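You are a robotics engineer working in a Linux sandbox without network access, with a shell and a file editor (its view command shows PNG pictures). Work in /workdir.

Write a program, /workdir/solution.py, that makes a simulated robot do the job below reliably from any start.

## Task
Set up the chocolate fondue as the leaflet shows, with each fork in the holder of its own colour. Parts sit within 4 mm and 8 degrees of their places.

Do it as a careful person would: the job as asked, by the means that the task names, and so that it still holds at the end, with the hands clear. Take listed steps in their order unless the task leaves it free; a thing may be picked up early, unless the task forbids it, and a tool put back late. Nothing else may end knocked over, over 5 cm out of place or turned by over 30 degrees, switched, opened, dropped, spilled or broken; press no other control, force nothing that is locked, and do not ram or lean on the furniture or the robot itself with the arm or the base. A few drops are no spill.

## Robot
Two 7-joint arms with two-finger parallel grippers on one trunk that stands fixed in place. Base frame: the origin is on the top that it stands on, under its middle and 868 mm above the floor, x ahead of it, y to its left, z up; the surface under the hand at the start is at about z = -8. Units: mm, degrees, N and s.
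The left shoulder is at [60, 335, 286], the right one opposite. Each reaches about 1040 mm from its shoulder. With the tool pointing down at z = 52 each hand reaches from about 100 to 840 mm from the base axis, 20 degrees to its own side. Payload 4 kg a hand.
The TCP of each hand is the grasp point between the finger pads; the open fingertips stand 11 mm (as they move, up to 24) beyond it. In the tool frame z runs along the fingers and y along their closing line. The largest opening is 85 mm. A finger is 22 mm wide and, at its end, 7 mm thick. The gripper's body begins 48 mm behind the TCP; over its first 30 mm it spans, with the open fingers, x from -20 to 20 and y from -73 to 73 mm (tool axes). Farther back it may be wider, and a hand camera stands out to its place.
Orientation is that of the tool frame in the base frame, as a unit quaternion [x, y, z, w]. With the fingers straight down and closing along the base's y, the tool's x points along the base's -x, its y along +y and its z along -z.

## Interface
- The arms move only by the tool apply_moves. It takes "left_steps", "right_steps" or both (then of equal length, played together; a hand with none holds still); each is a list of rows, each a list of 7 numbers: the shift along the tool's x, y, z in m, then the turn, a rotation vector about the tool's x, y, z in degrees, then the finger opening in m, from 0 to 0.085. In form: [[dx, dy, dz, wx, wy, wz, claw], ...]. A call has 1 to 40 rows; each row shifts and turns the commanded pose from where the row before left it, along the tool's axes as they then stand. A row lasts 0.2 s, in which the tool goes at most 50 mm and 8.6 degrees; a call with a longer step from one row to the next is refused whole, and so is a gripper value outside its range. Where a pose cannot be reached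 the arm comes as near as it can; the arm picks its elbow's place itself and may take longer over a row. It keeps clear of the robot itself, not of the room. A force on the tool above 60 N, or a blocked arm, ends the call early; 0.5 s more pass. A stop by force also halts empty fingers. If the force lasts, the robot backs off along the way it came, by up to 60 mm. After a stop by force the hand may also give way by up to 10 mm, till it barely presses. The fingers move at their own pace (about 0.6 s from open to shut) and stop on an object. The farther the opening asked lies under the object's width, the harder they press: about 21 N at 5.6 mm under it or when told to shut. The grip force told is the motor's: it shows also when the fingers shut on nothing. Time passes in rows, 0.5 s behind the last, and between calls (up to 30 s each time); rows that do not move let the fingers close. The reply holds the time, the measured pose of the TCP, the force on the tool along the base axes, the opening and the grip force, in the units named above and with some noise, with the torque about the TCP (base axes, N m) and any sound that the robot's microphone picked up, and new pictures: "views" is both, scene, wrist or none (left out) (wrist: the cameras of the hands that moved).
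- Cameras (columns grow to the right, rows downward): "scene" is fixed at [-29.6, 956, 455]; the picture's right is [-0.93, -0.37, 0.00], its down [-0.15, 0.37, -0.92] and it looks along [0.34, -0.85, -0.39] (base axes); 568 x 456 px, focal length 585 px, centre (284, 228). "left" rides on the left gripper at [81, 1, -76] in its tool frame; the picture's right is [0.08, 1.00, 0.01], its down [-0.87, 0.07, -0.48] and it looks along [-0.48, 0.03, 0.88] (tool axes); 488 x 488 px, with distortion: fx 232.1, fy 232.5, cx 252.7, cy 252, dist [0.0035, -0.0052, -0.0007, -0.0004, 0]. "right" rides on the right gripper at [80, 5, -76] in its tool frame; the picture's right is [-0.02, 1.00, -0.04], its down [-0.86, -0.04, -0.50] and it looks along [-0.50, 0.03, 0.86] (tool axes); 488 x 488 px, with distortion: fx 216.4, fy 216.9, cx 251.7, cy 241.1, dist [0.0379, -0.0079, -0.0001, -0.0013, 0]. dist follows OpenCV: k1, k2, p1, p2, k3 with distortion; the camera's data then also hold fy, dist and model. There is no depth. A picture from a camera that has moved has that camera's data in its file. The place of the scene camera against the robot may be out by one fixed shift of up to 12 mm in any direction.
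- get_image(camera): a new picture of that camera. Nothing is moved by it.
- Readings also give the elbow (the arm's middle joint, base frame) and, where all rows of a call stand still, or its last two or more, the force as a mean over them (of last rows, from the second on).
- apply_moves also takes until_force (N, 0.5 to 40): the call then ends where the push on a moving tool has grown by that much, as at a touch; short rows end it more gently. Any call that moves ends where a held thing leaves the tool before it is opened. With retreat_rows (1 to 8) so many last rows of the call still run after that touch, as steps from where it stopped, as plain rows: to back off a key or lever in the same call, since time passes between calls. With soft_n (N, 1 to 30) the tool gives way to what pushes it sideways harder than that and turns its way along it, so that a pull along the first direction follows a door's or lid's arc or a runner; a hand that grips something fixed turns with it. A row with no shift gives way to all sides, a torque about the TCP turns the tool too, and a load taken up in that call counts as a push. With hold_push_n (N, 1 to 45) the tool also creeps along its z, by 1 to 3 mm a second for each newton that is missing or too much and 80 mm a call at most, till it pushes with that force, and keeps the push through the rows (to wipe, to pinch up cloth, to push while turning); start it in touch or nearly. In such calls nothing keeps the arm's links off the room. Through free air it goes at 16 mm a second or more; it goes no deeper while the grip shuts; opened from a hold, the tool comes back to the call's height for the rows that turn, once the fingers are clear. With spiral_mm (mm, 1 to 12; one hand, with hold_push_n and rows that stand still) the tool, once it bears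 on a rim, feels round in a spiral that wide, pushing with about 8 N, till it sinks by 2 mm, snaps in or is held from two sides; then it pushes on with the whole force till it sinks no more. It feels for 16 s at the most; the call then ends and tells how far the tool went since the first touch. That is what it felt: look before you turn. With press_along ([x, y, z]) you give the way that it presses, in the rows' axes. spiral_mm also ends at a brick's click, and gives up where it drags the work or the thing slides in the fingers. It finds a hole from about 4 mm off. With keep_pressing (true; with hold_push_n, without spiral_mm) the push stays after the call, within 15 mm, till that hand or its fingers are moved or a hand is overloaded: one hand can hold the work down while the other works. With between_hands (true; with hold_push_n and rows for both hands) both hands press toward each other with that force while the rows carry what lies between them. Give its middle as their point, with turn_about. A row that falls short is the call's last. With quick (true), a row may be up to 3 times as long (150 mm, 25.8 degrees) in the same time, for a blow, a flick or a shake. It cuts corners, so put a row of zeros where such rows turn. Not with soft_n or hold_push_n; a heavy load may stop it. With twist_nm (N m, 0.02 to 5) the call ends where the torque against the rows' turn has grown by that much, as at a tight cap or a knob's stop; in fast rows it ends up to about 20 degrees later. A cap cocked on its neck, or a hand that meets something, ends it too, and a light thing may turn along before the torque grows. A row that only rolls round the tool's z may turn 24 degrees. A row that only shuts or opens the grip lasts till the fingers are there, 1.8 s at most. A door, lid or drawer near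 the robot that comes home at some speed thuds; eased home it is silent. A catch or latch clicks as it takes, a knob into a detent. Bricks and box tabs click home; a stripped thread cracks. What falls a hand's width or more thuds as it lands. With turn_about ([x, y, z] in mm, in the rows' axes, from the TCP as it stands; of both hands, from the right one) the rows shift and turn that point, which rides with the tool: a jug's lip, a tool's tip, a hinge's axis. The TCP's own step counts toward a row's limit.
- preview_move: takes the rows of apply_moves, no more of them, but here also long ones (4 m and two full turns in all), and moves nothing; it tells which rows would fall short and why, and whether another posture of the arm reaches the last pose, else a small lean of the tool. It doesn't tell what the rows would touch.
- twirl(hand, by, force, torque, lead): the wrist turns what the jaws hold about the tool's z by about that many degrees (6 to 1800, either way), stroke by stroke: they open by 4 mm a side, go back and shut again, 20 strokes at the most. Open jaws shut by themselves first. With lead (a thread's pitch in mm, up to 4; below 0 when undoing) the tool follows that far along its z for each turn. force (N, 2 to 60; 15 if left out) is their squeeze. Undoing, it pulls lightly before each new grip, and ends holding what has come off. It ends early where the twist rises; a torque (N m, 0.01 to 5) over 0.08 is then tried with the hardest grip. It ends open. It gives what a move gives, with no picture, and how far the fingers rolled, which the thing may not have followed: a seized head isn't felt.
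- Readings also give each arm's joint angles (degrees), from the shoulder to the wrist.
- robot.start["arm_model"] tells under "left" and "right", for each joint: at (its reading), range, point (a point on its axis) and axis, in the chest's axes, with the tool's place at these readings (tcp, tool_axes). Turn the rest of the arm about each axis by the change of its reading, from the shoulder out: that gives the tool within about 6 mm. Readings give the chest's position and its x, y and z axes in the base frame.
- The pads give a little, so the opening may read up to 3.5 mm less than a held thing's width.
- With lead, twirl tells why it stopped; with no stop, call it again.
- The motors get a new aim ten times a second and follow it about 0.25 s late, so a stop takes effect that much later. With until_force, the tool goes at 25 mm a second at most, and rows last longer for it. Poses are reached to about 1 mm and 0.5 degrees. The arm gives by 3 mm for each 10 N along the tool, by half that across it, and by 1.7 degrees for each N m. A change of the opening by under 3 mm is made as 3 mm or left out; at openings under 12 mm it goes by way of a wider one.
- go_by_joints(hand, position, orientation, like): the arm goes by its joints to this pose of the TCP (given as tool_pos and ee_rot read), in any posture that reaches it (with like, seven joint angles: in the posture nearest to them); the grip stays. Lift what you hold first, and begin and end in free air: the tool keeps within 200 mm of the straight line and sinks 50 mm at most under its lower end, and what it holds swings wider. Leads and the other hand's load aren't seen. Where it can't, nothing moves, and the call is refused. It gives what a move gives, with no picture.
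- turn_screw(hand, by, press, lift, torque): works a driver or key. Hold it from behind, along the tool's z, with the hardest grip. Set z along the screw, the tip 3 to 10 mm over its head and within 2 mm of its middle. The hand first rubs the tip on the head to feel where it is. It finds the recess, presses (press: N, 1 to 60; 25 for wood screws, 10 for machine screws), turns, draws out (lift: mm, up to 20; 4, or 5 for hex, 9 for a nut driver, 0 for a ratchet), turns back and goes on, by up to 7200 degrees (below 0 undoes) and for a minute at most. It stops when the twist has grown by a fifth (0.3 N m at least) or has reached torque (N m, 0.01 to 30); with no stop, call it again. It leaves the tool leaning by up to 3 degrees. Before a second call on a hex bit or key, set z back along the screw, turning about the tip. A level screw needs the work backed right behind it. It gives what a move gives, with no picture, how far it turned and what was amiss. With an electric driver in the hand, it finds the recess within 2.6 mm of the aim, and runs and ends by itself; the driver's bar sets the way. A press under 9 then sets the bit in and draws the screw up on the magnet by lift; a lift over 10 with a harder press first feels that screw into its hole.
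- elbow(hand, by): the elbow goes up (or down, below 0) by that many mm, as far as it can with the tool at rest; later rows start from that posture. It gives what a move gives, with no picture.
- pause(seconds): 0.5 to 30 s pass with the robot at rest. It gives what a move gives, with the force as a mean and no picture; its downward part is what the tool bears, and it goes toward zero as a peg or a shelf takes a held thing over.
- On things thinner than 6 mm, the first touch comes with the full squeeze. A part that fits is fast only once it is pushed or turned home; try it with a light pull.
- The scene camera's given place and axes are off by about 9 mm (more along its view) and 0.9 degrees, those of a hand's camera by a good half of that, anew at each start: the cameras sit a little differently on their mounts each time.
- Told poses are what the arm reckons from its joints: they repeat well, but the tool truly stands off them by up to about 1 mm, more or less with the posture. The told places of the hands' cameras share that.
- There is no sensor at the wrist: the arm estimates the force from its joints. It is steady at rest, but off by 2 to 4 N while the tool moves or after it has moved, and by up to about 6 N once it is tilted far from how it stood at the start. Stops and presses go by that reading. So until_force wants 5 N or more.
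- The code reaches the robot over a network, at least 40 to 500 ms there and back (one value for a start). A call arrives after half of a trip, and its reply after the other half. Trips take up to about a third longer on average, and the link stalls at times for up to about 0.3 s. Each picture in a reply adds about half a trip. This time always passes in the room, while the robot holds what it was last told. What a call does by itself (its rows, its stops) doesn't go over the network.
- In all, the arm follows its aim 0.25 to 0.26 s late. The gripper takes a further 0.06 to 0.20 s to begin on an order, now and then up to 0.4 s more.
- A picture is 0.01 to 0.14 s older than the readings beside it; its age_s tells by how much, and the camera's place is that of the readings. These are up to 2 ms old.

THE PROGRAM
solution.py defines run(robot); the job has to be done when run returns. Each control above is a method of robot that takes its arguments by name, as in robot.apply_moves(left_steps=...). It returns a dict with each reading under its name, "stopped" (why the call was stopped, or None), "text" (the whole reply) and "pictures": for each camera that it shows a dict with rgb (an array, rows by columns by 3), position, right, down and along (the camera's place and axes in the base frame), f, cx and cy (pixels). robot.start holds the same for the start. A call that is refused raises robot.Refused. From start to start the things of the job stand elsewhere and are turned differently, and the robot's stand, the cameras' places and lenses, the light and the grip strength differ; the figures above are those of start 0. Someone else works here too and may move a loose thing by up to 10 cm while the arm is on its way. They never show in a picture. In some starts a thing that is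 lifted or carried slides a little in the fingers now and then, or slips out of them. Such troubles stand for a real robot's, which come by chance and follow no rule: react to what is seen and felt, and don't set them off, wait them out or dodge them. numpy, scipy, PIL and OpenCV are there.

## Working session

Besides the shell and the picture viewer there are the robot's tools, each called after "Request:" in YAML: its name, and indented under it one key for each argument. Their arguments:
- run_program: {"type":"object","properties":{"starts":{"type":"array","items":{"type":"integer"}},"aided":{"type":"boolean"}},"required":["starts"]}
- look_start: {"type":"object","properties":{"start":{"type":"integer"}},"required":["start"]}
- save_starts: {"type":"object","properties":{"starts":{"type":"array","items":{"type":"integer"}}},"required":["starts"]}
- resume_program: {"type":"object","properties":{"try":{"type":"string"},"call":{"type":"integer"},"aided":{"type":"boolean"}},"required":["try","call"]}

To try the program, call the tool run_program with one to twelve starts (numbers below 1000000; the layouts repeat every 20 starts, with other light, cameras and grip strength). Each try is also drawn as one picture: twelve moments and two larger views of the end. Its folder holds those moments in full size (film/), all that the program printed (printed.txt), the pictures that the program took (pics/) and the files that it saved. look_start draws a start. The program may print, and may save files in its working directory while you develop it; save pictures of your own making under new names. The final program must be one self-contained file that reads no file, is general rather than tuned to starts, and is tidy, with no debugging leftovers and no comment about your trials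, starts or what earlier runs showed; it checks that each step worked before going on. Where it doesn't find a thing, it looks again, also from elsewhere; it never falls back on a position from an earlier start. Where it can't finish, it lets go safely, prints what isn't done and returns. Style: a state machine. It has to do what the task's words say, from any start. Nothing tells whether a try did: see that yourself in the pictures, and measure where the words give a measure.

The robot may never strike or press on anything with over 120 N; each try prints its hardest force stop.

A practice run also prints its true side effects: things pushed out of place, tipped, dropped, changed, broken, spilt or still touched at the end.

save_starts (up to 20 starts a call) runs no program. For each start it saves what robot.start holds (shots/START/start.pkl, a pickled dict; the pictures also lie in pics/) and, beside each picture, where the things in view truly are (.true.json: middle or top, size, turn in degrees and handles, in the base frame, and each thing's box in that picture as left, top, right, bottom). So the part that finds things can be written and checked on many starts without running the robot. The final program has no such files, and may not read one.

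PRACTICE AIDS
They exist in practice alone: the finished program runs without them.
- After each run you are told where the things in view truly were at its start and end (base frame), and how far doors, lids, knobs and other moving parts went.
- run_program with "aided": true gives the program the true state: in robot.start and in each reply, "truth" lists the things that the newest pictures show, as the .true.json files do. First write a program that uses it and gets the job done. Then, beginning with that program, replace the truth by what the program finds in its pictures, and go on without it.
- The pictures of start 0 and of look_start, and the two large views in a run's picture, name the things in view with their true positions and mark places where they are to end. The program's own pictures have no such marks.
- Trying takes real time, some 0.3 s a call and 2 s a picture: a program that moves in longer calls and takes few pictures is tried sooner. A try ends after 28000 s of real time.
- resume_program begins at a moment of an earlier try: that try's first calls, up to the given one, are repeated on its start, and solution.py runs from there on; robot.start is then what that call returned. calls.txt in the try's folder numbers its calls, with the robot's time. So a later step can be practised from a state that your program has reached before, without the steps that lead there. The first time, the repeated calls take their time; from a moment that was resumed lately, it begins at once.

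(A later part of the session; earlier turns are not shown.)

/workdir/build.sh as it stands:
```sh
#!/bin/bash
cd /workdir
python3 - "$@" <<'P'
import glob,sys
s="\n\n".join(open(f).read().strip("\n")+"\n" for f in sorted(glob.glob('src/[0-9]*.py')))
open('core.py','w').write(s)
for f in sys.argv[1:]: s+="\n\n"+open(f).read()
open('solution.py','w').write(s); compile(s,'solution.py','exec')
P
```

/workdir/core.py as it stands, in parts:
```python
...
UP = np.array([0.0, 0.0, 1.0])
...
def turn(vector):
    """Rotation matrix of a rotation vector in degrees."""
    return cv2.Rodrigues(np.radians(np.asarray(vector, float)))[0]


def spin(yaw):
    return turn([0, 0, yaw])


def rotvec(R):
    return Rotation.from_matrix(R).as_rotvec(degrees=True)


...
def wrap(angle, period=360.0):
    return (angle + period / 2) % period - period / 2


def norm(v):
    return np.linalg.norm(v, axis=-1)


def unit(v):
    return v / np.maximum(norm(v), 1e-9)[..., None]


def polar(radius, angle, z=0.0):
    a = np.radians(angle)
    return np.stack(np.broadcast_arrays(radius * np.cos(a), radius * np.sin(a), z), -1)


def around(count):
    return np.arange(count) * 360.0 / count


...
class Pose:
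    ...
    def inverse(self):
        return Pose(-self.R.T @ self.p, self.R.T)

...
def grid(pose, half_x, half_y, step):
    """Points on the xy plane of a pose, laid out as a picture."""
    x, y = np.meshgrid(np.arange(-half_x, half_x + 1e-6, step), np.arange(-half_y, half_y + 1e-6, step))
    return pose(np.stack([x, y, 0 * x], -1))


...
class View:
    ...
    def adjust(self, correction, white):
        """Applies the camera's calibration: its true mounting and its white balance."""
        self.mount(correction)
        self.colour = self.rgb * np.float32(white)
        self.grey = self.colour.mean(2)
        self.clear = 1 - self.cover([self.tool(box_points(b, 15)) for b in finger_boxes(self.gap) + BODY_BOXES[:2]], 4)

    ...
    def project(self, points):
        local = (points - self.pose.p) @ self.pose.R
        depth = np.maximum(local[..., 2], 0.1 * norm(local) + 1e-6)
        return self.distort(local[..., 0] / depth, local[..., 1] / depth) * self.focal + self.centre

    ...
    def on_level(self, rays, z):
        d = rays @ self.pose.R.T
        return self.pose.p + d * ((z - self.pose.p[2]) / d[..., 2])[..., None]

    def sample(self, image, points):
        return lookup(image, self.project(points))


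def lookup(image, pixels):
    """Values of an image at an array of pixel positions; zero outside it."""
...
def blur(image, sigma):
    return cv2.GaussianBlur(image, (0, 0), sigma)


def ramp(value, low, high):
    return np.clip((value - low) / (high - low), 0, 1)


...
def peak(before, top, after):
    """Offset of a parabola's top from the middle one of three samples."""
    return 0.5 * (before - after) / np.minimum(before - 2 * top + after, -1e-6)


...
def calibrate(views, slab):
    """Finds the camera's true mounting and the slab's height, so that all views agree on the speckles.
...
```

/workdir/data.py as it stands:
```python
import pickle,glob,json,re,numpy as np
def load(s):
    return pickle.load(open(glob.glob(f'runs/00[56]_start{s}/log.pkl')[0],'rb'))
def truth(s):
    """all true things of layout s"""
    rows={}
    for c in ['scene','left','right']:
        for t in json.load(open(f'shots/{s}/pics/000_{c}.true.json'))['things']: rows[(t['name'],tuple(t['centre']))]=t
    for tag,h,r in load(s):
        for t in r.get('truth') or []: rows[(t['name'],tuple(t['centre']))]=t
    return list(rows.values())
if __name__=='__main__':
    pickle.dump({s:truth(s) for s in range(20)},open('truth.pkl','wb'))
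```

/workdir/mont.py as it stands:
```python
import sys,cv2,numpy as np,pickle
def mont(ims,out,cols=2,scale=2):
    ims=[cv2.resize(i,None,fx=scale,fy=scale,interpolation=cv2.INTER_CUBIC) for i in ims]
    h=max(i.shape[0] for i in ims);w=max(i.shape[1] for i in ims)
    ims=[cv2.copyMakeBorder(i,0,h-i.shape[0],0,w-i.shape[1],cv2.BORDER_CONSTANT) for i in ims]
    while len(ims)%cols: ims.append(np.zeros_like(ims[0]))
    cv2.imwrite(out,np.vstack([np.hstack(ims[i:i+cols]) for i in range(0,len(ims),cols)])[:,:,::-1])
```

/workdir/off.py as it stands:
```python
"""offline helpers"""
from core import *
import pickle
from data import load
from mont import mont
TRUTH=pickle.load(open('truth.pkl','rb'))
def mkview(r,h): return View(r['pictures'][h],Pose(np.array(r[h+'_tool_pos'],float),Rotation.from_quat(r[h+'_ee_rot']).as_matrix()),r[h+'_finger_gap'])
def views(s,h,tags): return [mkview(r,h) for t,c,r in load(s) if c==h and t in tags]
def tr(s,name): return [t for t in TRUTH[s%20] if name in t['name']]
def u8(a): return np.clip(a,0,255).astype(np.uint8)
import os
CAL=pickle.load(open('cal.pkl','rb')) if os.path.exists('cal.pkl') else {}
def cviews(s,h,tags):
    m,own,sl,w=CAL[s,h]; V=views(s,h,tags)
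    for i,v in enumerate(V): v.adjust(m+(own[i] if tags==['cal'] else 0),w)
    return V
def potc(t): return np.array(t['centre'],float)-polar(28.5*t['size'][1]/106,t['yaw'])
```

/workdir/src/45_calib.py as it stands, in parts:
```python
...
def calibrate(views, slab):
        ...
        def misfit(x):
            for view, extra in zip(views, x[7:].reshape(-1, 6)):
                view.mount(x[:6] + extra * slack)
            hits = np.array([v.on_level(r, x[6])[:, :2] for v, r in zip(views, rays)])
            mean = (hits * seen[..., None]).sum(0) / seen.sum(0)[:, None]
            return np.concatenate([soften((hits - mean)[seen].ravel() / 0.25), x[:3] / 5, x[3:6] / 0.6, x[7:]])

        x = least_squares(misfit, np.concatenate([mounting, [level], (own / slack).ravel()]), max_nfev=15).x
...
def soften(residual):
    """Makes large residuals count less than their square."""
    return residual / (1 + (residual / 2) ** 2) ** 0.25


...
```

View /workdir/v/a.png

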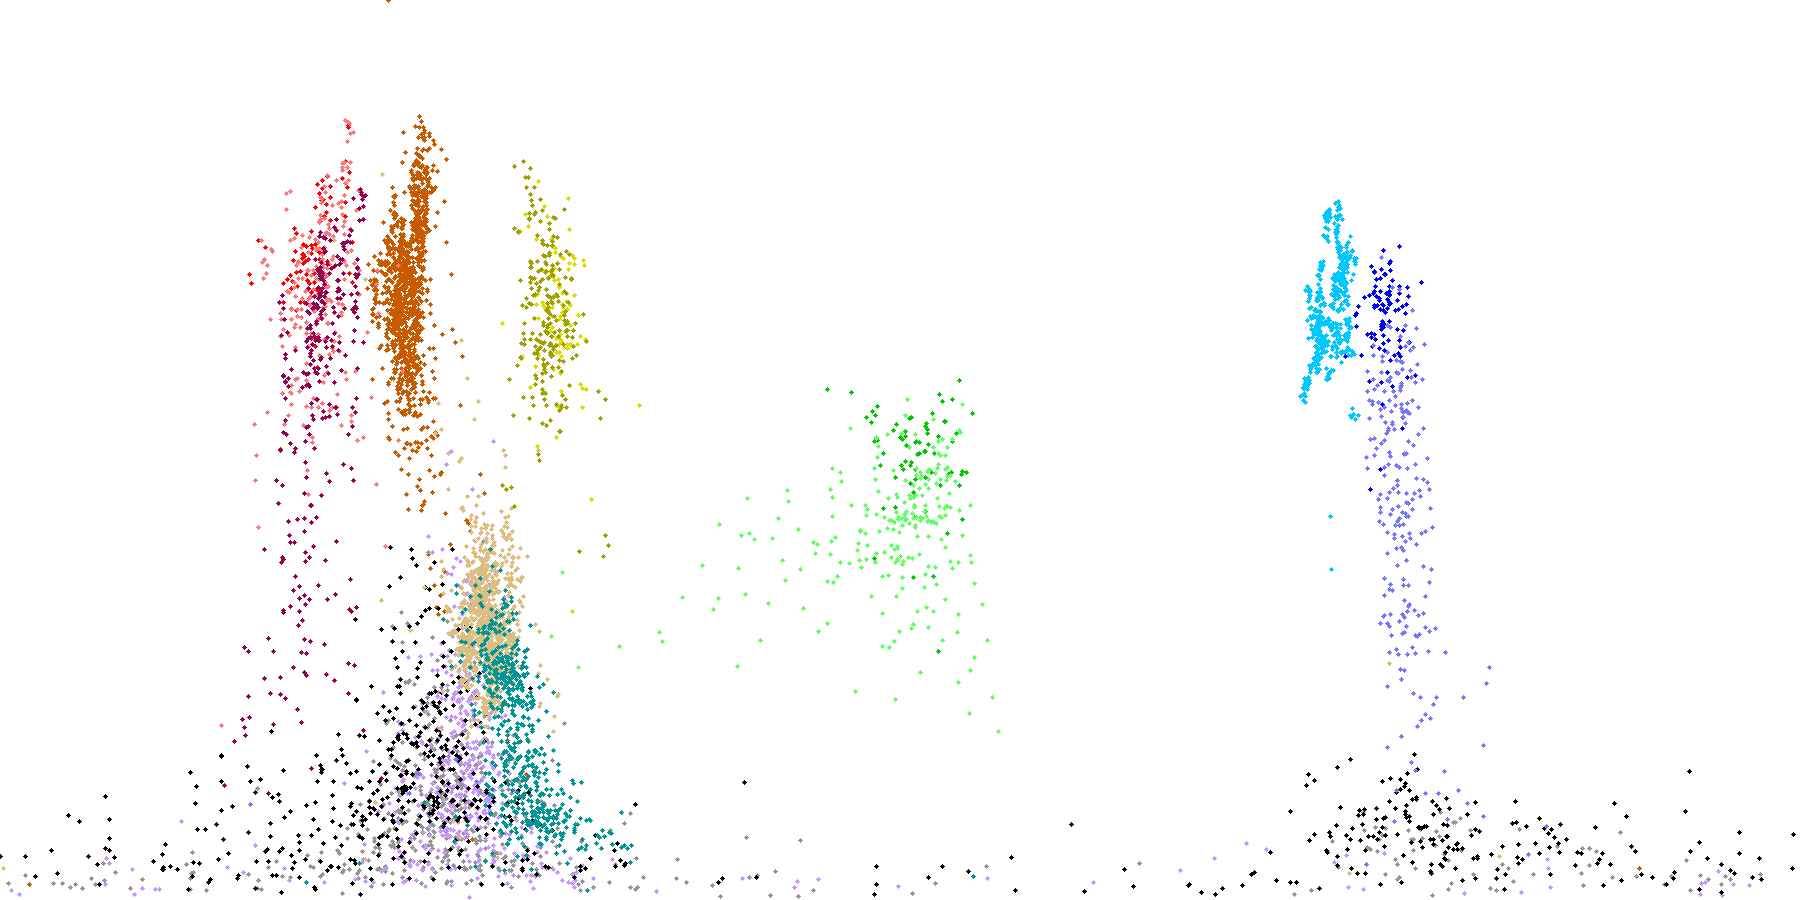

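```bash
cd /workdir && python3 m5.py; python3 - <<'E'
from off import *
for s in range(20):
    g=tr(s,'granite')[0]
    print(s,[(int(wrap(t['yaw']-g['yaw'])),t['tilt']) for t in tr(s,'fork')], [int(wrap(t['yaw']-g['yaw'])) for t in tr(s,'flame')+tr(s,'cup')+tr(s,'leg')+tr(s,'pot')])
E
```

```text
[ 1.413625    2.80674084  2.59998372 -0.25615643  0.52986591 -0.46345419] 25.633273772478358
0 [(-103, 0), (0, 0), (0, 0), (0, 0)] [28, -113, -13, -23, -34, 107, 173]
1 [(0, 0), (-176, 0), (0, 0), (0, 0)] [-166, 168, 0, -58, -90, -147, 64]
2 [(0, 0), (0, 0), (0, 0), (0, 0)] [-53, -32, -170, 51, -154, 0, 150]
3 [(0, 0), (0, 0), (0, 0), (0, 0)] [-176, -40, 160, 113, -88, -9, -33]Traceback (most recent call last):
  File "<stdin>", line 4, in <module>
KeyError: 'yaw'
```

View /workdir/v/a.png

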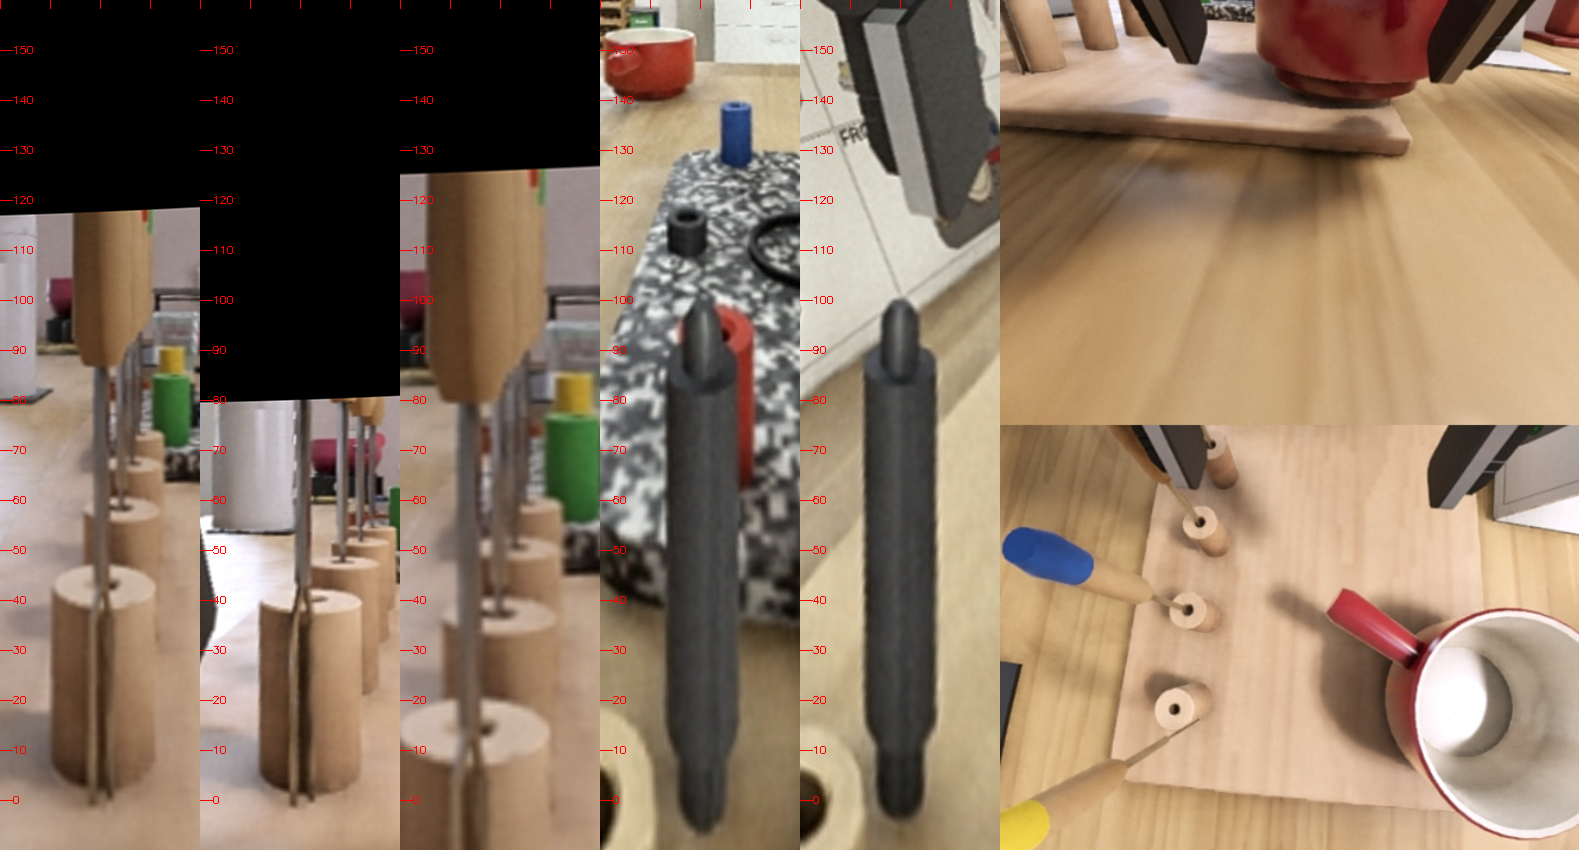

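```bash
cd /workdir && cat > src/35_kit.py <<'E'
# ---------------------------------------------------------------- the kit, at its nominal size

@dataclass
class Tube:
    """An upright rod or ring within a part."""
    z0: float
    z1: float
    radius: float
    hole: float = 0.0
    x: float = 0.0
    y: float = 0.0
    top_radius: float = None
    marked: tuple = ()      # radii of the circles on its top that show against the part itself

    def __post_init__(self):
        if self.top_radius is None:
            self.top_radius = self.radius

    def scaled(self, k):
        return Tube(*(k * v for v in (self.z0, self.z1, self.radius, self.hole, self.x, self.y, self.top_radius)),
                    tuple(k * r for r in self.marked))


@dataclass
class Kind:
    """What a part looks like.  Its origin is the middle of its underside."""
    name: str
    tubes: list
    probes: list = ()       # (paint, height, inner radius, outer radius, weight): what to look for

    def scaled(self, k):
        return replace(self, tubes=[t.scaled(k) for t in self.tubes],
                       probes=[(paint, z * k, r0 * k, r1 * k, w) for paint, z, r0, r1, w in self.probes])

    @property
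    def height(self):
        return max(t.z1 for t in self.tubes)

    @property
    def radius(self):
        return max(np.hypot(t.x, t.y) + max(t.radius, t.top_radius) for t in self.tubes)


COLOURS = ("red", "green", "blue", "yellow")
SLAB_HALF = np.array([130.0, 82.0])
SLAB_THICKNESS = 18.2
OWN_ERROR = np.array([0.35, 0.35, 0.35, 0.06, 0.06, 0.06])
HOLDER_SPOTS = np.array([[x * 110.2, y * 39.4, 0] for x in (-1, 1) for y in (-1, 1)])
HOLDER_HEIGHT = 38.8
SOCKET_SPOTS = polar(61.05, np.array([90, 210, 330]))
SOCKET_HEIGHT = 14.65

BASE = Kind("granite base",
            [Tube(0, HOLDER_HEIGHT, 11.27, 4.3, x, y, marked=(4.3,)) for x, y, _ in HOLDER_SPOTS]
            + [Tube(0, SOCKET_HEIGHT, 10.3, 5, x, y) for x, y, _ in SOCKET_SPOTS] + [Tube(0, 4.95, 30.4, 26.6)])
CUP = Kind("burner cup", [Tube(0, 25.6, 25.4, 22, marked=(25.4, 22)), Tube(0, 2.5, 22.5)],
           [("rim", 25.6, 21, 26.5, 1), ("grey", 25.6, 0, 24, 0.4), ("grey", 25.6, 29, 34, -0.3),
            ("iron", 25.6, 22, 25, -0.5)])
TUB = Kind("fuel tub", [Tube(0, 33.3, 20.75, marked=(18.47,))],
           [("blue", 33.3, 0, 17, 1), ("blue", 33.3, 23, 28, -1)])
FLAME = Kind("flame ring", [Tube(0, 18.5, 28.15, 10.5, marked=(10.5,))],
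             [("copper", 18.5, 12, 27, 0.9), ("copper", 18.5, 0, 8, -0.3), ("copper", 18.5, 32, 38, -0.7),
              ("rim", 18.5, 9, 12, 0.4)])
LEG = Kind("leg", [Tube(0, 11, 4.2), Tube(13.5, 86.5, 7.4), Tube(86.5, 94, 3.8), Tube(94, 98.6, 3.8, top_radius=1.5),
                   Tube(11, 13.5, 4.6, top_radius=7.4)],
           [("iron", z, 0, 5, 0.25) for z in (20, 40, 60, 80)] + [("iron", z, 11, 15, -0.25) for z in (20, 40, 60, 80)])
RING = Kind("pot ring", [Tube(0, 8, 53.5, 43.5)] + [Tube(0, 8, 11, 5, x, y) for x, y, _ in SOCKET_SPOTS],
            [("iron", 6, 44, 53, 1), ("iron", 6, 28, 39, -0.7), ("iron", 6, 58, 66, -0.4)])
POT = Kind("pot", [Tube(0, 8, 42), Tube(8, 67, 53, 49, marked=(50,))],
           [("rim", 67, 49, 54, 1), ("red", 67, 0, 44, -0.4), ("red", 45, 50, 60, 0.6)])
FORKS = {colour: Kind(f"{colour} fork",
                      [Tube(0, 42, 2.6), Tube(42, 90, 1.4), Tube(90, 104, 4.6, top_radius=6.3),
                       Tube(104, 140, 6.3), Tube(140, 153, 6.3, top_radius=5.2)],
                      [(colour, z, 0, 4, 1 / 3) for z in (138, 143, 148)] + [(colour, 143, 10, 14, -1)])
         for colour in COLOURS}
E
cat > src/40_fit.py <<'E'
# ---------------------------------------------------------------- finding and fitting parts

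def paint(view, name):
    """For each pixel, how well it matches a paint, from 0 to 1."""
    hue, saturation, _ = cv2.split(cv2.cvtColor(view.colour / 255, cv2.COLOR_RGB2HSV))
    shade = view.grey / np.median(view.grey[view.clear > 0])
    if name == "iron":
        return np.float32(ramp(shade, 0.65, 0.45) * ramp(saturation, 0.5, 0.3))
    if name == "grey":
        return np.float32(ramp(saturation, 0.26, 0.14))
    middle, width, least = {"red": (0, 15, 0.3), "copper": (22, 10, 0.45), "yellow": (53, 10, 0.42),
                            "green": (122, 40, 0.25), "blue": (214, 28, 0.25)}[name]
    return np.float32(ramp(np.abs(wrap(hue - middle)), width + 2, width - 2)
                      * ramp(saturation, least - 0.06, least + 0.06) * ramp(shade, 0.15, 0.25))


def contrast_image(view):
    r, g, b = cv2.split(view.colour)
    return cv2.merge([view.grey, r - g, b - g])


def edge_field(view, points):
    """Edge strength times (cos, sin) of twice the edge's direction, on a level grid of points."""
    image = blur(view.sample(contrast_image(view), points), 0.7)
    gy, gx = np.gradient(image / (blur(image[..., 0], 4)[..., None] + 20), axis=(0, 1))
    tensor = np.stack([(gx * gx - gy * gy).sum(2), (2 * gx * gy).sum(2)], -1)
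    return tensor / ((gx * gx + gy * gy).sum(2)[..., None] + 0.03 ** 2)


def candidates(kind, views, centre, half, count):
    """The likeliest spots for a part that stands upright within a box round `centre`: [(score, point)]."""
    step = 1.5
    reach = step * np.ceil(max(p[3] for p in kind.probes) / step)
    floor = grid(Pose(np.asarray(centre, float)), half[0] + reach, half[1] + reach, step)
    offsets = grid(Pose(np.zeros(3)), reach, reach, step)
    distance, direction = norm(offsets), 2 * np.arctan2(offsets[..., 1], offsets[..., 0])
    paints = {name: [paint(v, name) for v in views] for name in {p[0] for p in kind.probes} - {"rim"}}
    score = 0
    for name, z, inner, outer, weight in kind.probes:
        points = floor + z * UP
        seen = [v.sample(v.clear, points) > 0.99 for v in views]
        total = np.sum(seen, 0) + 0.01
        band = (distance >= inner) & (distance <= outer)
        kernel = np.float32(weight * band / band.sum())
        if name == "rim":
            mean = sum(edge_field(v, points) * s[..., None] for v, s in zip(views, seen)) / total[..., None]
            layers = [(mean[..., 0], kernel * np.cos(direction)), (mean[..., 1], kernel * np.sin(direction))]
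        else:
            layers = [(sum(v.sample(p, points) * s for v, p, s in zip(views, paints[name], seen)) / total, kernel)]
        score = score + sum(cv2.filter2D(np.float32(layer), -1, np.float32(k)) for layer, k in layers)
    inner = slice(int(reach / step), -int(reach / step))
    score, floor, found = score[inner, inner], floor[inner, inner], []
    for _ in range(count):
        at = np.unravel_index(score.argmax(), score.shape)
        found.append((float(score[at]), floor[at]))
        score[norm(floor - floor[at]) < max(16, 0.6 * kind.radius)] = -1
    return found


def blocked(tubes, points, eye, both_ways):
    """Whether the line of sight to each point runs through the tubes (if both_ways, also behind it)."""
    ray = eye - points
    rise = np.where(np.abs(ray[:, 2]) < 1e-6, 1e-6, ray[:, 2])
    flat = ray[:, :2]
    hit = np.zeros(len(points), bool)
    for t in tubes:
        ends = np.sort([(t.z0 + 0.2 - points[:, 2]) / rise, (t.z1 - 0.2 - points[:, 2]) / rise], 0)
        first, last = np.maximum(ends[0], np.where(both_ways, -9, 0)), np.minimum(ends[1], 1)
        start = points[:, :2] - (t.x, t.y)
        nearest = np.clip(-(start * flat).sum(1) / ((flat * flat).sum(1) + 1e-9), first, last)
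        near, a, b = (norm(start + s[:, None] * flat) for s in (nearest, first, last))
        hit |= (first < last) & (near < min(t.radius, t.top_radius) - 0.2) & (np.maximum(a, b) > t.hole + 0.2 * (t.hole > 0))
    return hit


def outline(tubes, eye):
    """Points and directions of the edges of a part that show from `eye`, in the part's axes."""
    points, directions, marked = [], [], []
    for t in tubes:
        middle = np.array([t.x, t.y, 0])
        circles = {(t.z0, t.radius), (t.z1, t.top_radius), (t.z0, t.hole), (t.z1, t.hole)} | {(t.z1, r) for r in t.marked}
        for z, r in sorted(c for c in circles if c[1] > 2):
            a = around(int(np.clip(1.8 * r, 12, 64)))
            points.append(middle + polar(r, a, z))
            directions.append(polar(1, a + 90))
            marked.append(np.full(len(a), z == t.z1 and r in t.marked))
        bearing = np.degrees(np.arctan2(eye[1] - t.y, eye[0] - t.x))
        away = np.hypot(eye[0] - t.x, eye[1] - t.y)
        share = (np.arange(int((t.z1 - t.z0) / 3)) + 0.5) * 3 / (t.z1 - t.z0)
        for side in (-1, 1) if away > 1.3 * t.radius else ():
            a = bearing + side * np.degrees(np.arccos(t.radius / away))
            low, high = polar(t.radius, a, t.z0), polar(t.top_radius, a, t.z1)
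            points.append(middle + low + share[:, None] * (high - low))
            directions.append(np.tile(unit(high - low), (len(share), 1)))
            marked.append(np.zeros(len(share), bool))
    points, directions, marked = map(np.concatenate, (points, directions, marked))
    shown = ~blocked(tubes, points, eye, ~marked)
    return points[shown], directions[shown]


def find_edges(view, points, directions, reach):
    """Looks across each model edge for the picture's edge, up to `reach` mm away.

    Returns the normals of the planes through the camera and the edges, and which edges were found.
    """
    pixels = view.project(points)
    along = unit(view.project(points + 0.1 * directions) - pixels)
    across = along[:, ::-1] * (1, -1)
    span = np.maximum(reach * view.focal[0] / norm(points - view.pose.p), 1.2)[:, None]
    offsets = span * np.linspace(-1, 1, 17)
    line = pixels[:, None] + offsets[..., None] * across[:, None]
    image = contrast_image(view)
    ahead, behind = (sum(lookup(image, line + (side * across + k * along)[:, None]) for k in (-1, 0, 1)) / 3
                     for side in (0.8, -0.8))
    strength = norm(ahead - behind) / ((ahead + behind)[..., 0].mean(1, keepdims=True) / 2 + 20)
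    crest = (strength[:, 1:-1] >= strength[:, :-2]) & (strength[:, 1:-1] >= strength[:, 2:])
    best = 1 + (crest * strength[:, 1:-1] * np.hanning(23)[4:-4]).argmax(1)
    row = np.arange(len(points))
    found = crest[row, best - 1] & (strength[row, best] > 0.05)
    shift = offsets[row, best] + span[:, 0] / 8 * peak(*(strength[row, best + k] for k in (-1, 0, 1)))
    rays = view.rays(pixels + np.where(found, shift, 0)[:, None] * across) @ view.pose.R.T
    return unit(np.cross(rays, directions)), found


def visible_outline(kind, pose, view, others):
    points, directions = outline(kind.tubes, pose.inverse()(view.pose.p))
    points, directions = pose(points), directions @ pose.R.T
    shown = view.sample(view.clear, points) > 0.99
    shown &= norm(np.cross(unit(points - view.pose.p), directions)) > 0.2
    for other in others:
        into = other.pose.inverse()
        shown &= ~blocked(other.kind.tubes, into(points), into(view.pose.p), False)
    return points[shown], directions[shown]


@dataclass
class Fit:
    pose: Pose
    support: float = 0.0    # share of the model's edges that the pictures show
    count: int = 0          # number of the model's edge points that were in view
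    growth: float = 1.0


def fit(kind, pose, views, spread, reaches=(3, 2, 1.2), others=(), growth=0.0):
    """Moves a part's model onto the edges in the views.

    `spread` is how far the pose may be off: (x, y, z, about x, about y, about z), in the part's axes.
    """
    start, result = pose, Fit(pose)
    prior = np.diag(1 / np.maximum([*spread[:3], *np.radians(spread[3:]), growth], 1e-5))
    for reach in reaches:
        pose, rows, errors, scales, count = result.pose, [], [], [], 0
        for view in views:
            points, directions = visible_outline(kind.scaled(result.growth), pose, view, others)
            count += len(points)
            if len(points):
                normals, found = find_edges(view, points, directions, reach)
                points, normals = points[found], normals[found]
                arm = points - pose.p
                rows.append(np.column_stack([normals @ pose.R, np.cross(arm, normals) @ pose.R, (arm * normals).sum(1)]))
                errors.append(((points - view.pose.p) * normals).sum(1))
                scales.append(0.2 + 0.3 * norm(points - view.pose.p) / view.focal[0])
        if not count:
            return Fit(start)
        rows, errors, scales = map(np.concatenate, (rows, errors, scales))
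        drift = np.array([*(pose.p - start.p) @ start.R, *np.radians(rotvec(start.R.T @ pose.R)), result.growth - 1])
        x = np.zeros(7)
        for loose in np.geomspace(max(reach / 0.5, 1), 1, 6):
            weight = 0.5 / scales / np.sqrt(1 + ((errors + rows @ x) / (scales * loose)) ** 2)
            x = np.linalg.lstsq(np.vstack([rows * weight[:, None], prior]),
                                -np.concatenate([errors * weight, prior @ drift]), rcond=None)[0]
        support = (np.abs(errors + rows @ x) < 1.6 * scales).sum() / count
        result = Fit(pose @ Pose(x[:3], turn(np.degrees(x[3:6]))), support, count, result.growth * (1 + x[6]))
    return result
E
cat >> off.py <<'E'
def draw(v,kind,pose,half=None,out=320,others=()):
    P,_=visible_outline(kind,pose,v,others); c=v.project(pose(np.array([0,0,kind.height/2])))
    uv=v.project(P) if len(P) else c[None]
    half=half or max(np.abs(uv-c).max()*1.25,20); k=out/2/half
    M=np.array([[k,0,out/2-c[0]*k],[0,k,out/2-c[1]*k]]); im=cv2.warpAffine(u8(v.colour),M,(out,out),flags=cv2.INTER_CUBIC)
    for q in (uv-c)*k+out/2: cv2.circle(im,(int(round(q[0])),int(round(q[1]))),1,(0,255,0),-1)
    return im
E
./build.sh; cat > t3.py <<'E'
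from off import *
import time
out={}; ims=[]
for s in range(20):
  T=tr(s,'granite')[0]; o=[s]
  for h in('left','right'):
    V=cviews(s,h,['cal']); sl=CAL[s,h][2]; t=time.time()
    pts=[]
    for c in COLOURS:
        k=Kind('h',[Tube(0,38,11)],[(c,36,5,10,.6),(c,20,0,9,.4),(c,36,15,20,-.7)])
        sc,p=candidates(k,V,sl.p,(150,150),1)[0]; pts.append(p)
    pts=np.array(pts); c=pts.mean(0); loc=(pts-c)@sl.R; m=np.sign(loc)*[110.2,39.4,0]
    z=(loc[:,0]+1j*loc[:,1])@(m[:,0]-1j*m[:,1])/(m**2).sum()
    B=Pose(c,sl.R@spin(np.degrees(np.angle(z)))); k=abs(z)
    f=fit(BASE.scaled(k),B,V,(3,3,.1,0,0,2),(2,1.2,1),growth=.03); k*=f.growth
    out[s,h]=(f.pose,k)
    o+=[(f.pose.p[:2]-T['centre'][:2]).round(1),round(f.pose.yaw-T['yaw'],2),round(k*267-T['size'][0],1),round(f.support,2),(f.pose.p-c).round(1)[:2],round(time.time()-t,1),'|']
    if s in(0,8,15): ims.append(draw(V[3],BASE.scaled(k),f.pose,out=600))
  print(*o)
pickle.dump(out,open('base.pkl','wb')); mont(ims,'v/a.png',3,1)
E
python3 t3.py
```

```text
0 [ 0.3 -0.4] 0.34 -0.4 0.87 [-0.   0.6] 0.7 | [-0.  -0.6] 0.33 -3.5 0.87 [-0.   0.4] 0.7 |
1 [0.3 0.1] 0.26 -2.4 0.87 [0.2 0.2] 0.8 | [-0.3  0. ] 0.29 -2.6 0.89 [0.  0.1] 0.7 |
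2 [ 0.  -0.6] 0.11 -2.1 0.79 [-0.4  0.6] 0.8 | [-0.4 -0.1] 0.07 -3.1 0.84 [-0.5  0.3] 0.8 |
3 [0.1 0.7] 0.24 -1.5 0.87 [-0.3 -0. ] 0.7 | [0.1 0.5] 0.18 -3.0 0.81 [ 0.  -0.2] 0.7 |
4 [-0.7  0.3] -0.4 -3.2 0.88 [ 0.2 -0.1] 0.7 | [ 0.9 -0.5] -0.49 -2.0 0.89 [ 0.3 -0.1] 0.9 |
5 [ 0.4 -0.6] 0.2 -0.7 0.88 [-0.4 -0.1] 0.7 | [ 0.  -0.6] 0.3 -1.9 0.9 [ 0.4 -0.2] 0.7 |
6 [-0.2 -0.1] -0.0 -6.3 0.81 [ 0.3 -0.2] 1.0 | [-0.6 -0.1] 0.02 -2.8 0.88 [ 0.3 -0.2] 0.7 |
7 [ 0.3 -0.4] -0.35 1.3 0.88 [-0.3  0.5] 0.7 | [0.1 0. ] -0.3 0.5 0.84 [-0.5  0.2] 0.7 |
8 [-0.2 -0.2] -0.08 -0.7 0.89 [-0.3  0.3] 0.9 | [0.8 0.6] -0.29 -1.8 0.82 [-0.5 -0.3] 0.8 |
9 [-0.4 -0.1] -0.49 -0.4 0.86 [0.5 0.1] 0.7 | [ 0.3 -0.3] -0.58 -3.9 0.89 [0.4 0.3] 0.8 |
10 [ 0.  -0.1] 0.16 -1.7 0.85 [-0.1 -0. ] 0.7 | [ 0.3 -0.6] 0.16 -3.0 0.83 [-0.2  0.2] 0.7 |
11 [-0.2  0.3] -0.14 -0.3 0.9 [-0.3  0.1] 0.8 | [-0.3  0.4] -0.2 -1.0 0.86 [ 0.3 -0.6] 0.8 |
12 [ 0.2 -0.4] -0.2 -2.2 0.87 [-0.1  0. ] 0.7 | [ 0.4 -0. ] -0.23 -3.0 0.87 [ 0.1 -0.4] 0.7 |
13 [0.9 1. ] 0.19 -0.7 0.88 [-0.1  0. ] 0.8 | [ 0.6 -0. ] 0.06 -3.9 0.87 [-0.  -0.2] 0.7 |
14 [ 1.  -0.1] 0.41 -1.1 0.87 [-0.1 -0.3] 0.7 | [ 0.5 -0.4] 0.39 -1.8 0.89 [-0.1  0.2] 0.7 |
15 [ 0.4 -0.4] 0.38 -5.4 0.81 [-0.3 -0.1] 0.7 | [-0.9  0.3] 0.28 -5.2 0.81 [0.3 0.2] 0.7 |
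16 [ 0.1 -0.1] -0.18 -2.3 0.84 [-0.5 -0.1] 0.7 | [-0.   0.6] -0.2 -2.9 0.88 [ 0.5 -0.5] 0.7 |
17 [ 0.6 -0.4] -0.11 -2.0 0.88 [-0.3  0.4] 0.7 | [-0.2 -0.2] -0.13 -2.1 0.81 [0.1 0.2] 0.7 |
18 [-0.6 -0.1] 0.6 -3.0 0.87 [-0.3  0.1] 0.7 | [-0.4 -0.5] 0.54 -1.7 0.86 [-0.1 -0.3] 0.7 |
19 [ 0.2 -0.7] 0.46 -3.4 0.86 [-0.2 -0.2] 0.7 | [-0.9  0. ] 0.6 -2.6 0.87 [-0.5  0.1] 0.7 |
```

View /workdir/v/a.png

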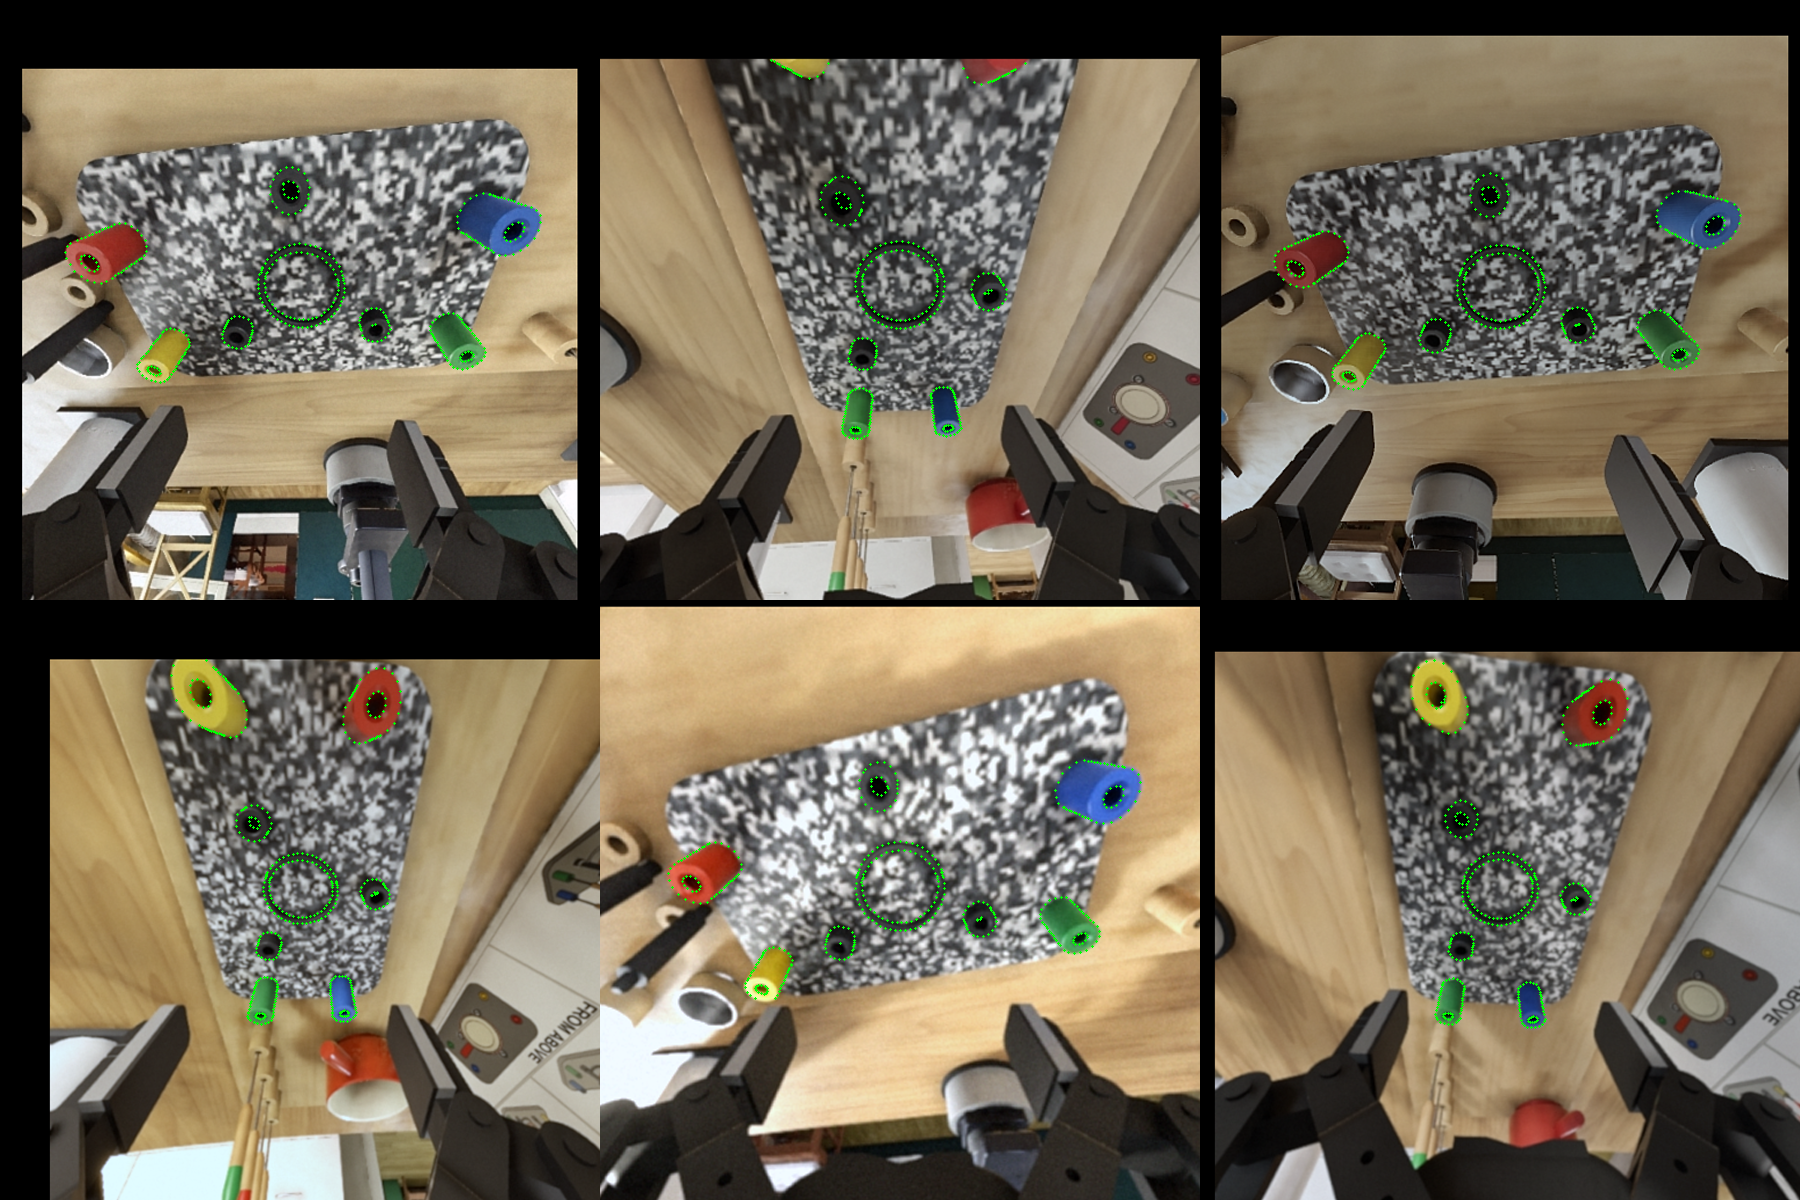

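```bash
cd /workdir && cat > t4.py <<'E'
from off import *
import time
B=pickle.load(open('base.pkl','rb'))
R=[]
for s in range(20):
  T=tr(s,'granite')[0]; o=[]
  for h in('left','right'):
    V=views(s,h,['cal'])+views(s,h,['first'])+views(s,h,['zone'])[:4 if h=='left' else 2]
    m,own,sl,w=CAL[s,h]
    m2,own,z=calibrate(V,sl)
    for v,e in zip(V,own): v.adjust(m2+e,w)
    b,k=B[s,h]; k0=k; b=Pose(np.array([*b.p[:2],z]),b.R)
    f=fit(BASE.scaled(k),b,V,(3,3,.1,0,0,2),(2,1.2,1),growth=.03); k*=f.growth
    o+=[k0*267-T['size'][0],k*267-T['size'][0],z-T['foot_top_z'][0]-18.2*k,m2[2]-m[2]]
  R.append(o); print(s,np.round(o,1))
print(np.mean(R,0).round(2),np.std(R,0).round(2))
E
python3 t4.py
```

```text
0 [-0.4  1.1 -0.7 -1.2 -3.5  0.5 -0.7 -2.8]
1 [-2.4  0.6  0.1 -2.5 -2.6  0.6 -0.3 -2.3]
2 [-2.1  0.8  0.1 -1.5 -3.1  0.6 -0.5 -2.7]
3 [-1.5  0.7  0.3 -1.7 -3.   1.  -0.1 -3.2]
4 [-3.2  0.2 -1.9 -2.6 -2.   0.8 -1.1 -2. ]
5 [-0.7  0.7  0.2 -1.1 -1.9  0.6 -0.4 -1.8]
6 [-6.3 -0.1 -1.1 -5.6 -2.8  0.7 -0.8 -2.6]
7 [ 1.3  1.8 -0.7 -0.4  0.5  1.1 -0.3 -0.4]
8 [-0.7  0.9 -0.3 -1.2 -1.8  1.2 -0.2 -2.3]
9 [-0.4  0.9 -0.4 -0.9 -3.9  0.8 -1.  -3.6]
10 [-1.7  1.2 -0.6 -2.3 -3.   0.6 -0.7 -2.6]
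11 [-0.3  1.2 -0.1 -1.1 -1.   1.1  0.1 -1.6]
12 [-2.2  1.1 -0.8 -2.7 -3.   1.  -1.  -3.1]
13 [-0.7  0.7 -0.9 -1.  -3.9  0.4 -0.4 -3.2]
14 [-1.1  1.  -0.5 -1.6 -1.8  1.1  0.8 -2.3]
15 [-5.4  0.2  0.7 -5.1 -5.2 -0.  -0.5 -4.6]
16 [-2.3  0.9 -1.  -2.5 -2.9  0.8 -0.5 -2.8]
17 [-2.   1.6 -0.6 -3.1 -2.1  1.1 -0.8 -2.4]
18 [-3.   0.5 -0.2 -2.6 -1.7  0.9  0.1 -1.9]
19 [-3.4  0.5  0.1 -3.2 -2.6  0.3 -0.3 -1.9]
[-1.92  0.84 -0.42 -2.2  -2.57  0.75 -0.43 -2.49] [1.73 0.45 0.58 1.32 1.16 0.31 0.44 0.83]
```

```bash
cd /workdir && python3 - <<'E'
import re
p='src/45_calib.py'; s=open(p).read()
s=s.replace('''            hits = np.array([v.on_level(r, x[6])[:, :2] for v, r in zip(views, rays)])
            mean = (hits * seen[..., None]).sum(0) / seen.sum(0)[:, None]
            return np.concatenate([soften((hits - mean)[seen].ravel() / 0.25), x[:3] / 5, x[3:6] / 0.6, x[7:]])
''','''            hits = np.array([v.on_level(r, x[6]) for v, r in zip(views, rays)])
            weight = (800 * seen / np.array([norm(h - v.pose.p) for v, h in zip(views, hits)]))[..., None]
            mean = (hits * weight ** 2).sum(0) / (weight ** 2).sum(0)
            apart = ((hits - mean) * weight)[seen][:, :2].ravel()
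            return np.concatenate([soften(apart), x[:3] / 8, x[3:6] / 0.6, x[7:]])
''')
open(p,'w').write(s)
E
./build.sh; cat > t4.py <<'E'
from off import *
B=pickle.load(open('base.pkl','rb'))
R=[]; cal={}; base={}
for s in range(20):
  T=tr(s,'granite')[0]; o=[]
  for h in('left','right'):
   for extra in (0,1):
    V=views(s,h,['cal'])+(views(s,h,['first'])+views(s,h,['zone'])[:4 if h=='left' else 2])*extra
    m,own,sl,w=CAL[s,h]
    m2,own,z=calibrate(V,sl)
    for v,e in zip(V,own): v.adjust(m2+e,w)
    b,k=B[s,h]; k0=k; b=Pose(np.array([*b.p[:2],z]),b.R)
    f=fit(BASE.scaled(k),b,V,(3,3,.1,0,0,2),(2,1.2,1),growth=.03); k*=f.growth
    o+=[k*267-T['size'][0],z-T['foot_top_z'][0]-18.2*k]
   cal[s,h]=(m2,own,Pose(np.array([*sl.p[:2],z]),sl.R),w); base[s,h]=(f.pose,k)
  R.append(o)
print(np.mean(R,0).round(2),np.std(R,0).round(2))
pickle.dump(cal,open('cal.pkl','wb')); pickle.dump(base,open('base.pkl','wb'))
E
python3 t4.py; echo "BASES=pickle.load(open('base.pkl','rb'))" >> off.py
cat > t5.py <<'E'
from off import *
import time,sys
KINDS=[(CUP,'cup','left'),(TUB,'fuel','left'),(FLAME,'flame','left'),(LEG,'leg','left'),(RING,'pot ring','left'),(POT,'chocolate pot','right')]+[(FORKS[c],c+' dip','right') for c in COLOURS]
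VV={(s,h):cviews(s,h,['zone']) for s in range(20) for h in('left','right')}
for kind,name,h in KINDS:
  print(kind.name); o=[]
  for s in range(20):
    b,k=BASES[s,h]; V=VV[s,h]; K=kind.scaled(k); zb=b.p[2]-18.2*k+(11.6*k if kind is RING else 0)
    n=3 if kind is LEG else 1
    C=candidates(K,V,[320,b.p[1]+(300 if h=='left' else -300),zb],(200,200),n+2)
    T=[potc(t) if kind is POT else np.array(t['centre']) for t in tr(s,name) if 'centre' in t]
    d=[min(norm(p[:2]-t[:2]) for t in T) for sc,p in C]
    good=[sc for (sc,p),e in zip(C,d) if e<12]; bad=[sc for (sc,p),e in zip(C,d) if e>=12]
    o.append(f"{s}:{min(good[:n]) if len(good)>=n else -1:.2f}/{max(bad+[0]):.2f}({max([e for e in d if e<12][:n]+[0]):.0f})")
  print(' '.join(o))
E
time python3 t5.py
```

```text
[ 1.39 -0.51  0.98 -0.51  1.03 -0.46  0.94 -0.43] [1.13 0.57 0.47 0.56 0.87 0.43 0.31 0.45]
burner cup
0:1.16/0.69(0) 1:1.12/0.56(1) 2:1.06/0.62(1) 3:1.15/0.58(1) 4:1.14/0.60(2) 5:1.10/0.61(1) 6:1.10/0.68(1) 7:1.14/0.62(0) 8:1.09/0.55(0) 9:1.16/0.61(0) 10:1.05/0.64(0) 11:1.14/0.52(1) 12:1.13/0.61(1) 13:1.11/0.48(1) 14:1.09/0.46(1) 15:1.17/0.67(2) 16:1.17/0.55(2) 17:1.01/0.55(1) 18:0.98/0.61(1) 19:1.08/0.60(1)
fuel tub
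0:1.00/0.27(1) 1:0.60/0.17(7) 2:1.00/0.26(1) 3:1.00/0.22(0) 4:1.00/0.24(2) 5:1.00/0.22(1) 6:1.00/0.21(1) 7:1.00/0.26(1) 8:1.00/0.22(2) 9:1.00/0.26(1) 10:1.00/0.25(0) 11:0.86/0.20(6) 12:1.00/0.22(1) 13:0.87/0.23(6) 14:1.00/0.20(0) 15:1.00/0.23(1) 16:1.00/0.22(0) 17:1.00/0.23(1) 18:1.00/0.25(1) 19:0.99/0.25(2)
flame ring
0:1.16/0.29(1) 1:1.06/0.24(1) 2:1.16/0.25(1) 3:1.10/0.24(2) 4:1.06/0.25(1) 5:1.12/0.25(1) 6:0.89/0.35(1) 7:0.95/0.27(1) 8:0.89/0.30(1) 9:1.09/0.25(2) 10:0.94/0.37(1) 11:1.14/0.27(1) 12:1.09/0.28(0) 13:1.08/0.26(1) 14:0.93/0.27(1) 15:1.08/0.27(2) 16:1.15/0.26(1) 17:1.07/0.28(1) 18:1.14/0.25(1) 19:0.94/0.27(2)
leg
0:0.54/0.34(2) 1:0.67/0.29(2) 2:0.52/0.44(4) 3:0.53/0.31(2) 4:0.63/0.25(3) 5:0.65/0.44(2) 6:0.59/0.29(1) 7:0.60/0.25(2) 8:0.57/0.29(2) 9:0.66/0.30(1) 10:0.51/0.32(3) 11:0.69/0.31(1) 12:0.56/0.26(1) 13:0.47/0.28(1) 14:0.65/0.29(1) 15:0.58/0.31(1) 16:0.66/0.30(1) 17:0.68/0.27(1) 18:0.53/0.26(2) 19:0.67/0.31(2)
pot ring
0:0.81/0.15(8) 1:0.71/0.13(9) 2:0.80/0.15(10) 3:0.64/0.21(9) 4:0.76/0.15(10) 5:0.73/0.16(10) 6:0.75/0.15(10) 7:0.80/0.18(9) 8:0.77/0.13(9) 9:0.79/0.19(9) 10:0.80/0.17(10) 11:0.78/0.18(10) 12:0.70/0.14(8) 13:0.71/0.17(7) 14:0.82/0.16(9) 15:0.77/0.14(9) 16:0.81/0.21(10) 17:0.78/0.18(9) 18:0.73/0.18(9) 19:0.76/0.16(10)
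pot
0:0.96/0.32(2) 1:0.84/0.23(1) 2:0.87/0.27(2) 3:0.80/0.25(1) 4:0.92/0.26(0) 5:0.94/0.25(2) 6:0.88/0.26(1) 7:0.88/0.26(1) 8:0.82/0.31(1) 9:0.93/0.29(1) 10:0.85/0.25(4) 11:0.88/0.25(2) 12:0.83/0.24(1) 13:0.92/0.28(2) 14:0.88/0.23(3) 15:0.91/0.26(1) 16:0.92/0.27(1) 17:0.84/0.26(1) 18:0.63/0.24(2) 19:0.79/0.27(4)
red fork
0:0.88/0.66(1) 1:0.91/0.30(1) 2:0.91/0.53(1) 3:0.89/0.28(2) 4:0.95/0.52(0) 5:0.87/0.34(2) 6:0.88/0.68(1) 7:0.90/0.43(1) 8:0.96/0.27(2) 9:0.90/0.58(1) 10:0.86/0.62(2) 11:0.88/0.57(2) 12:0.93/0.35(1) 13:0.93/0.57(0) 14:0.86/0.69(1) 15:0.96/0.50(0) 16:0.91/0.67(0) 17:0.85/0.72(2) 18:0.89/0.43(2) 19:0.87/0.71(2)
green fork
0:0.92/0.42(1) 1:0.91/0.37(2) 2:0.95/0.41(2) 3:0.91/0.42(1) 4:0.94/0.41(1) 5:0.91/0.42(1) 6:0.89/0.42(0) 7:0.88/0.42(2) 8:0.93/0.41(0) 9:0.94/0.41(1) 10:0.90/0.41(1) 11:0.90/0.42(2) 12:0.96/0.23(1) 13:0.92/0.40(1) 14:0.91/0.41(5) 15:0.95/0.41(1) 16:0.94/0.40(1) 17:0.92/0.41(1) 18:0.92/0.42(2) 19:0.91/0.41(1)
blue fork
0:0.89/0.39(1) 1:0.91/0.38(1) 2:0.94/0.40(0) 3:0.89/0.39(1) 4:0.92/0.40(1) 5:0.88/0.39(1) 6:0.85/0.39(1) 7:0.88/0.40(2) 8:0.95/0.39(1) 9:0.94/0.40(1) 10:0.88/0.39(2) 11:0.84/0.39(2) 12:0.95/0.29(1) 13:0.92/0.40(1) 14:0.87/0.40(1) 15:0.95/0.39(1) 16:0.92/0.40(0) 17:0.91/0.39(4) 18:0.88/0.39(1) 19:0.90/0.39(1)
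yellow fork
0:0.82/0.01(1) 1:0.80/0.02(1) 2:0.76/0.03(3) 3:0.82/0.02(2) 4:0.83/0.10(1) 5:0.86/0.22(1) 6:0.81/0.10(2) 7:0.79/0.21(2) 8:0.70/0.21(4) 9:0.90/0.02(1) 10:0.83/0.04(1) 11:0.79/0.04(1) 12:0.83/0.02(0) 13:0.84/0.02(1) 14:0.82/0.12(1) 15:0.94/0.22(1) 16:0.85/0.03(1) 17:0.73/0.02(2) 18:0.84/0.28(2) 19:0.82/0.05(2)
real	1m18.395s
user	1m8.915s
sys	0m10.063s
```

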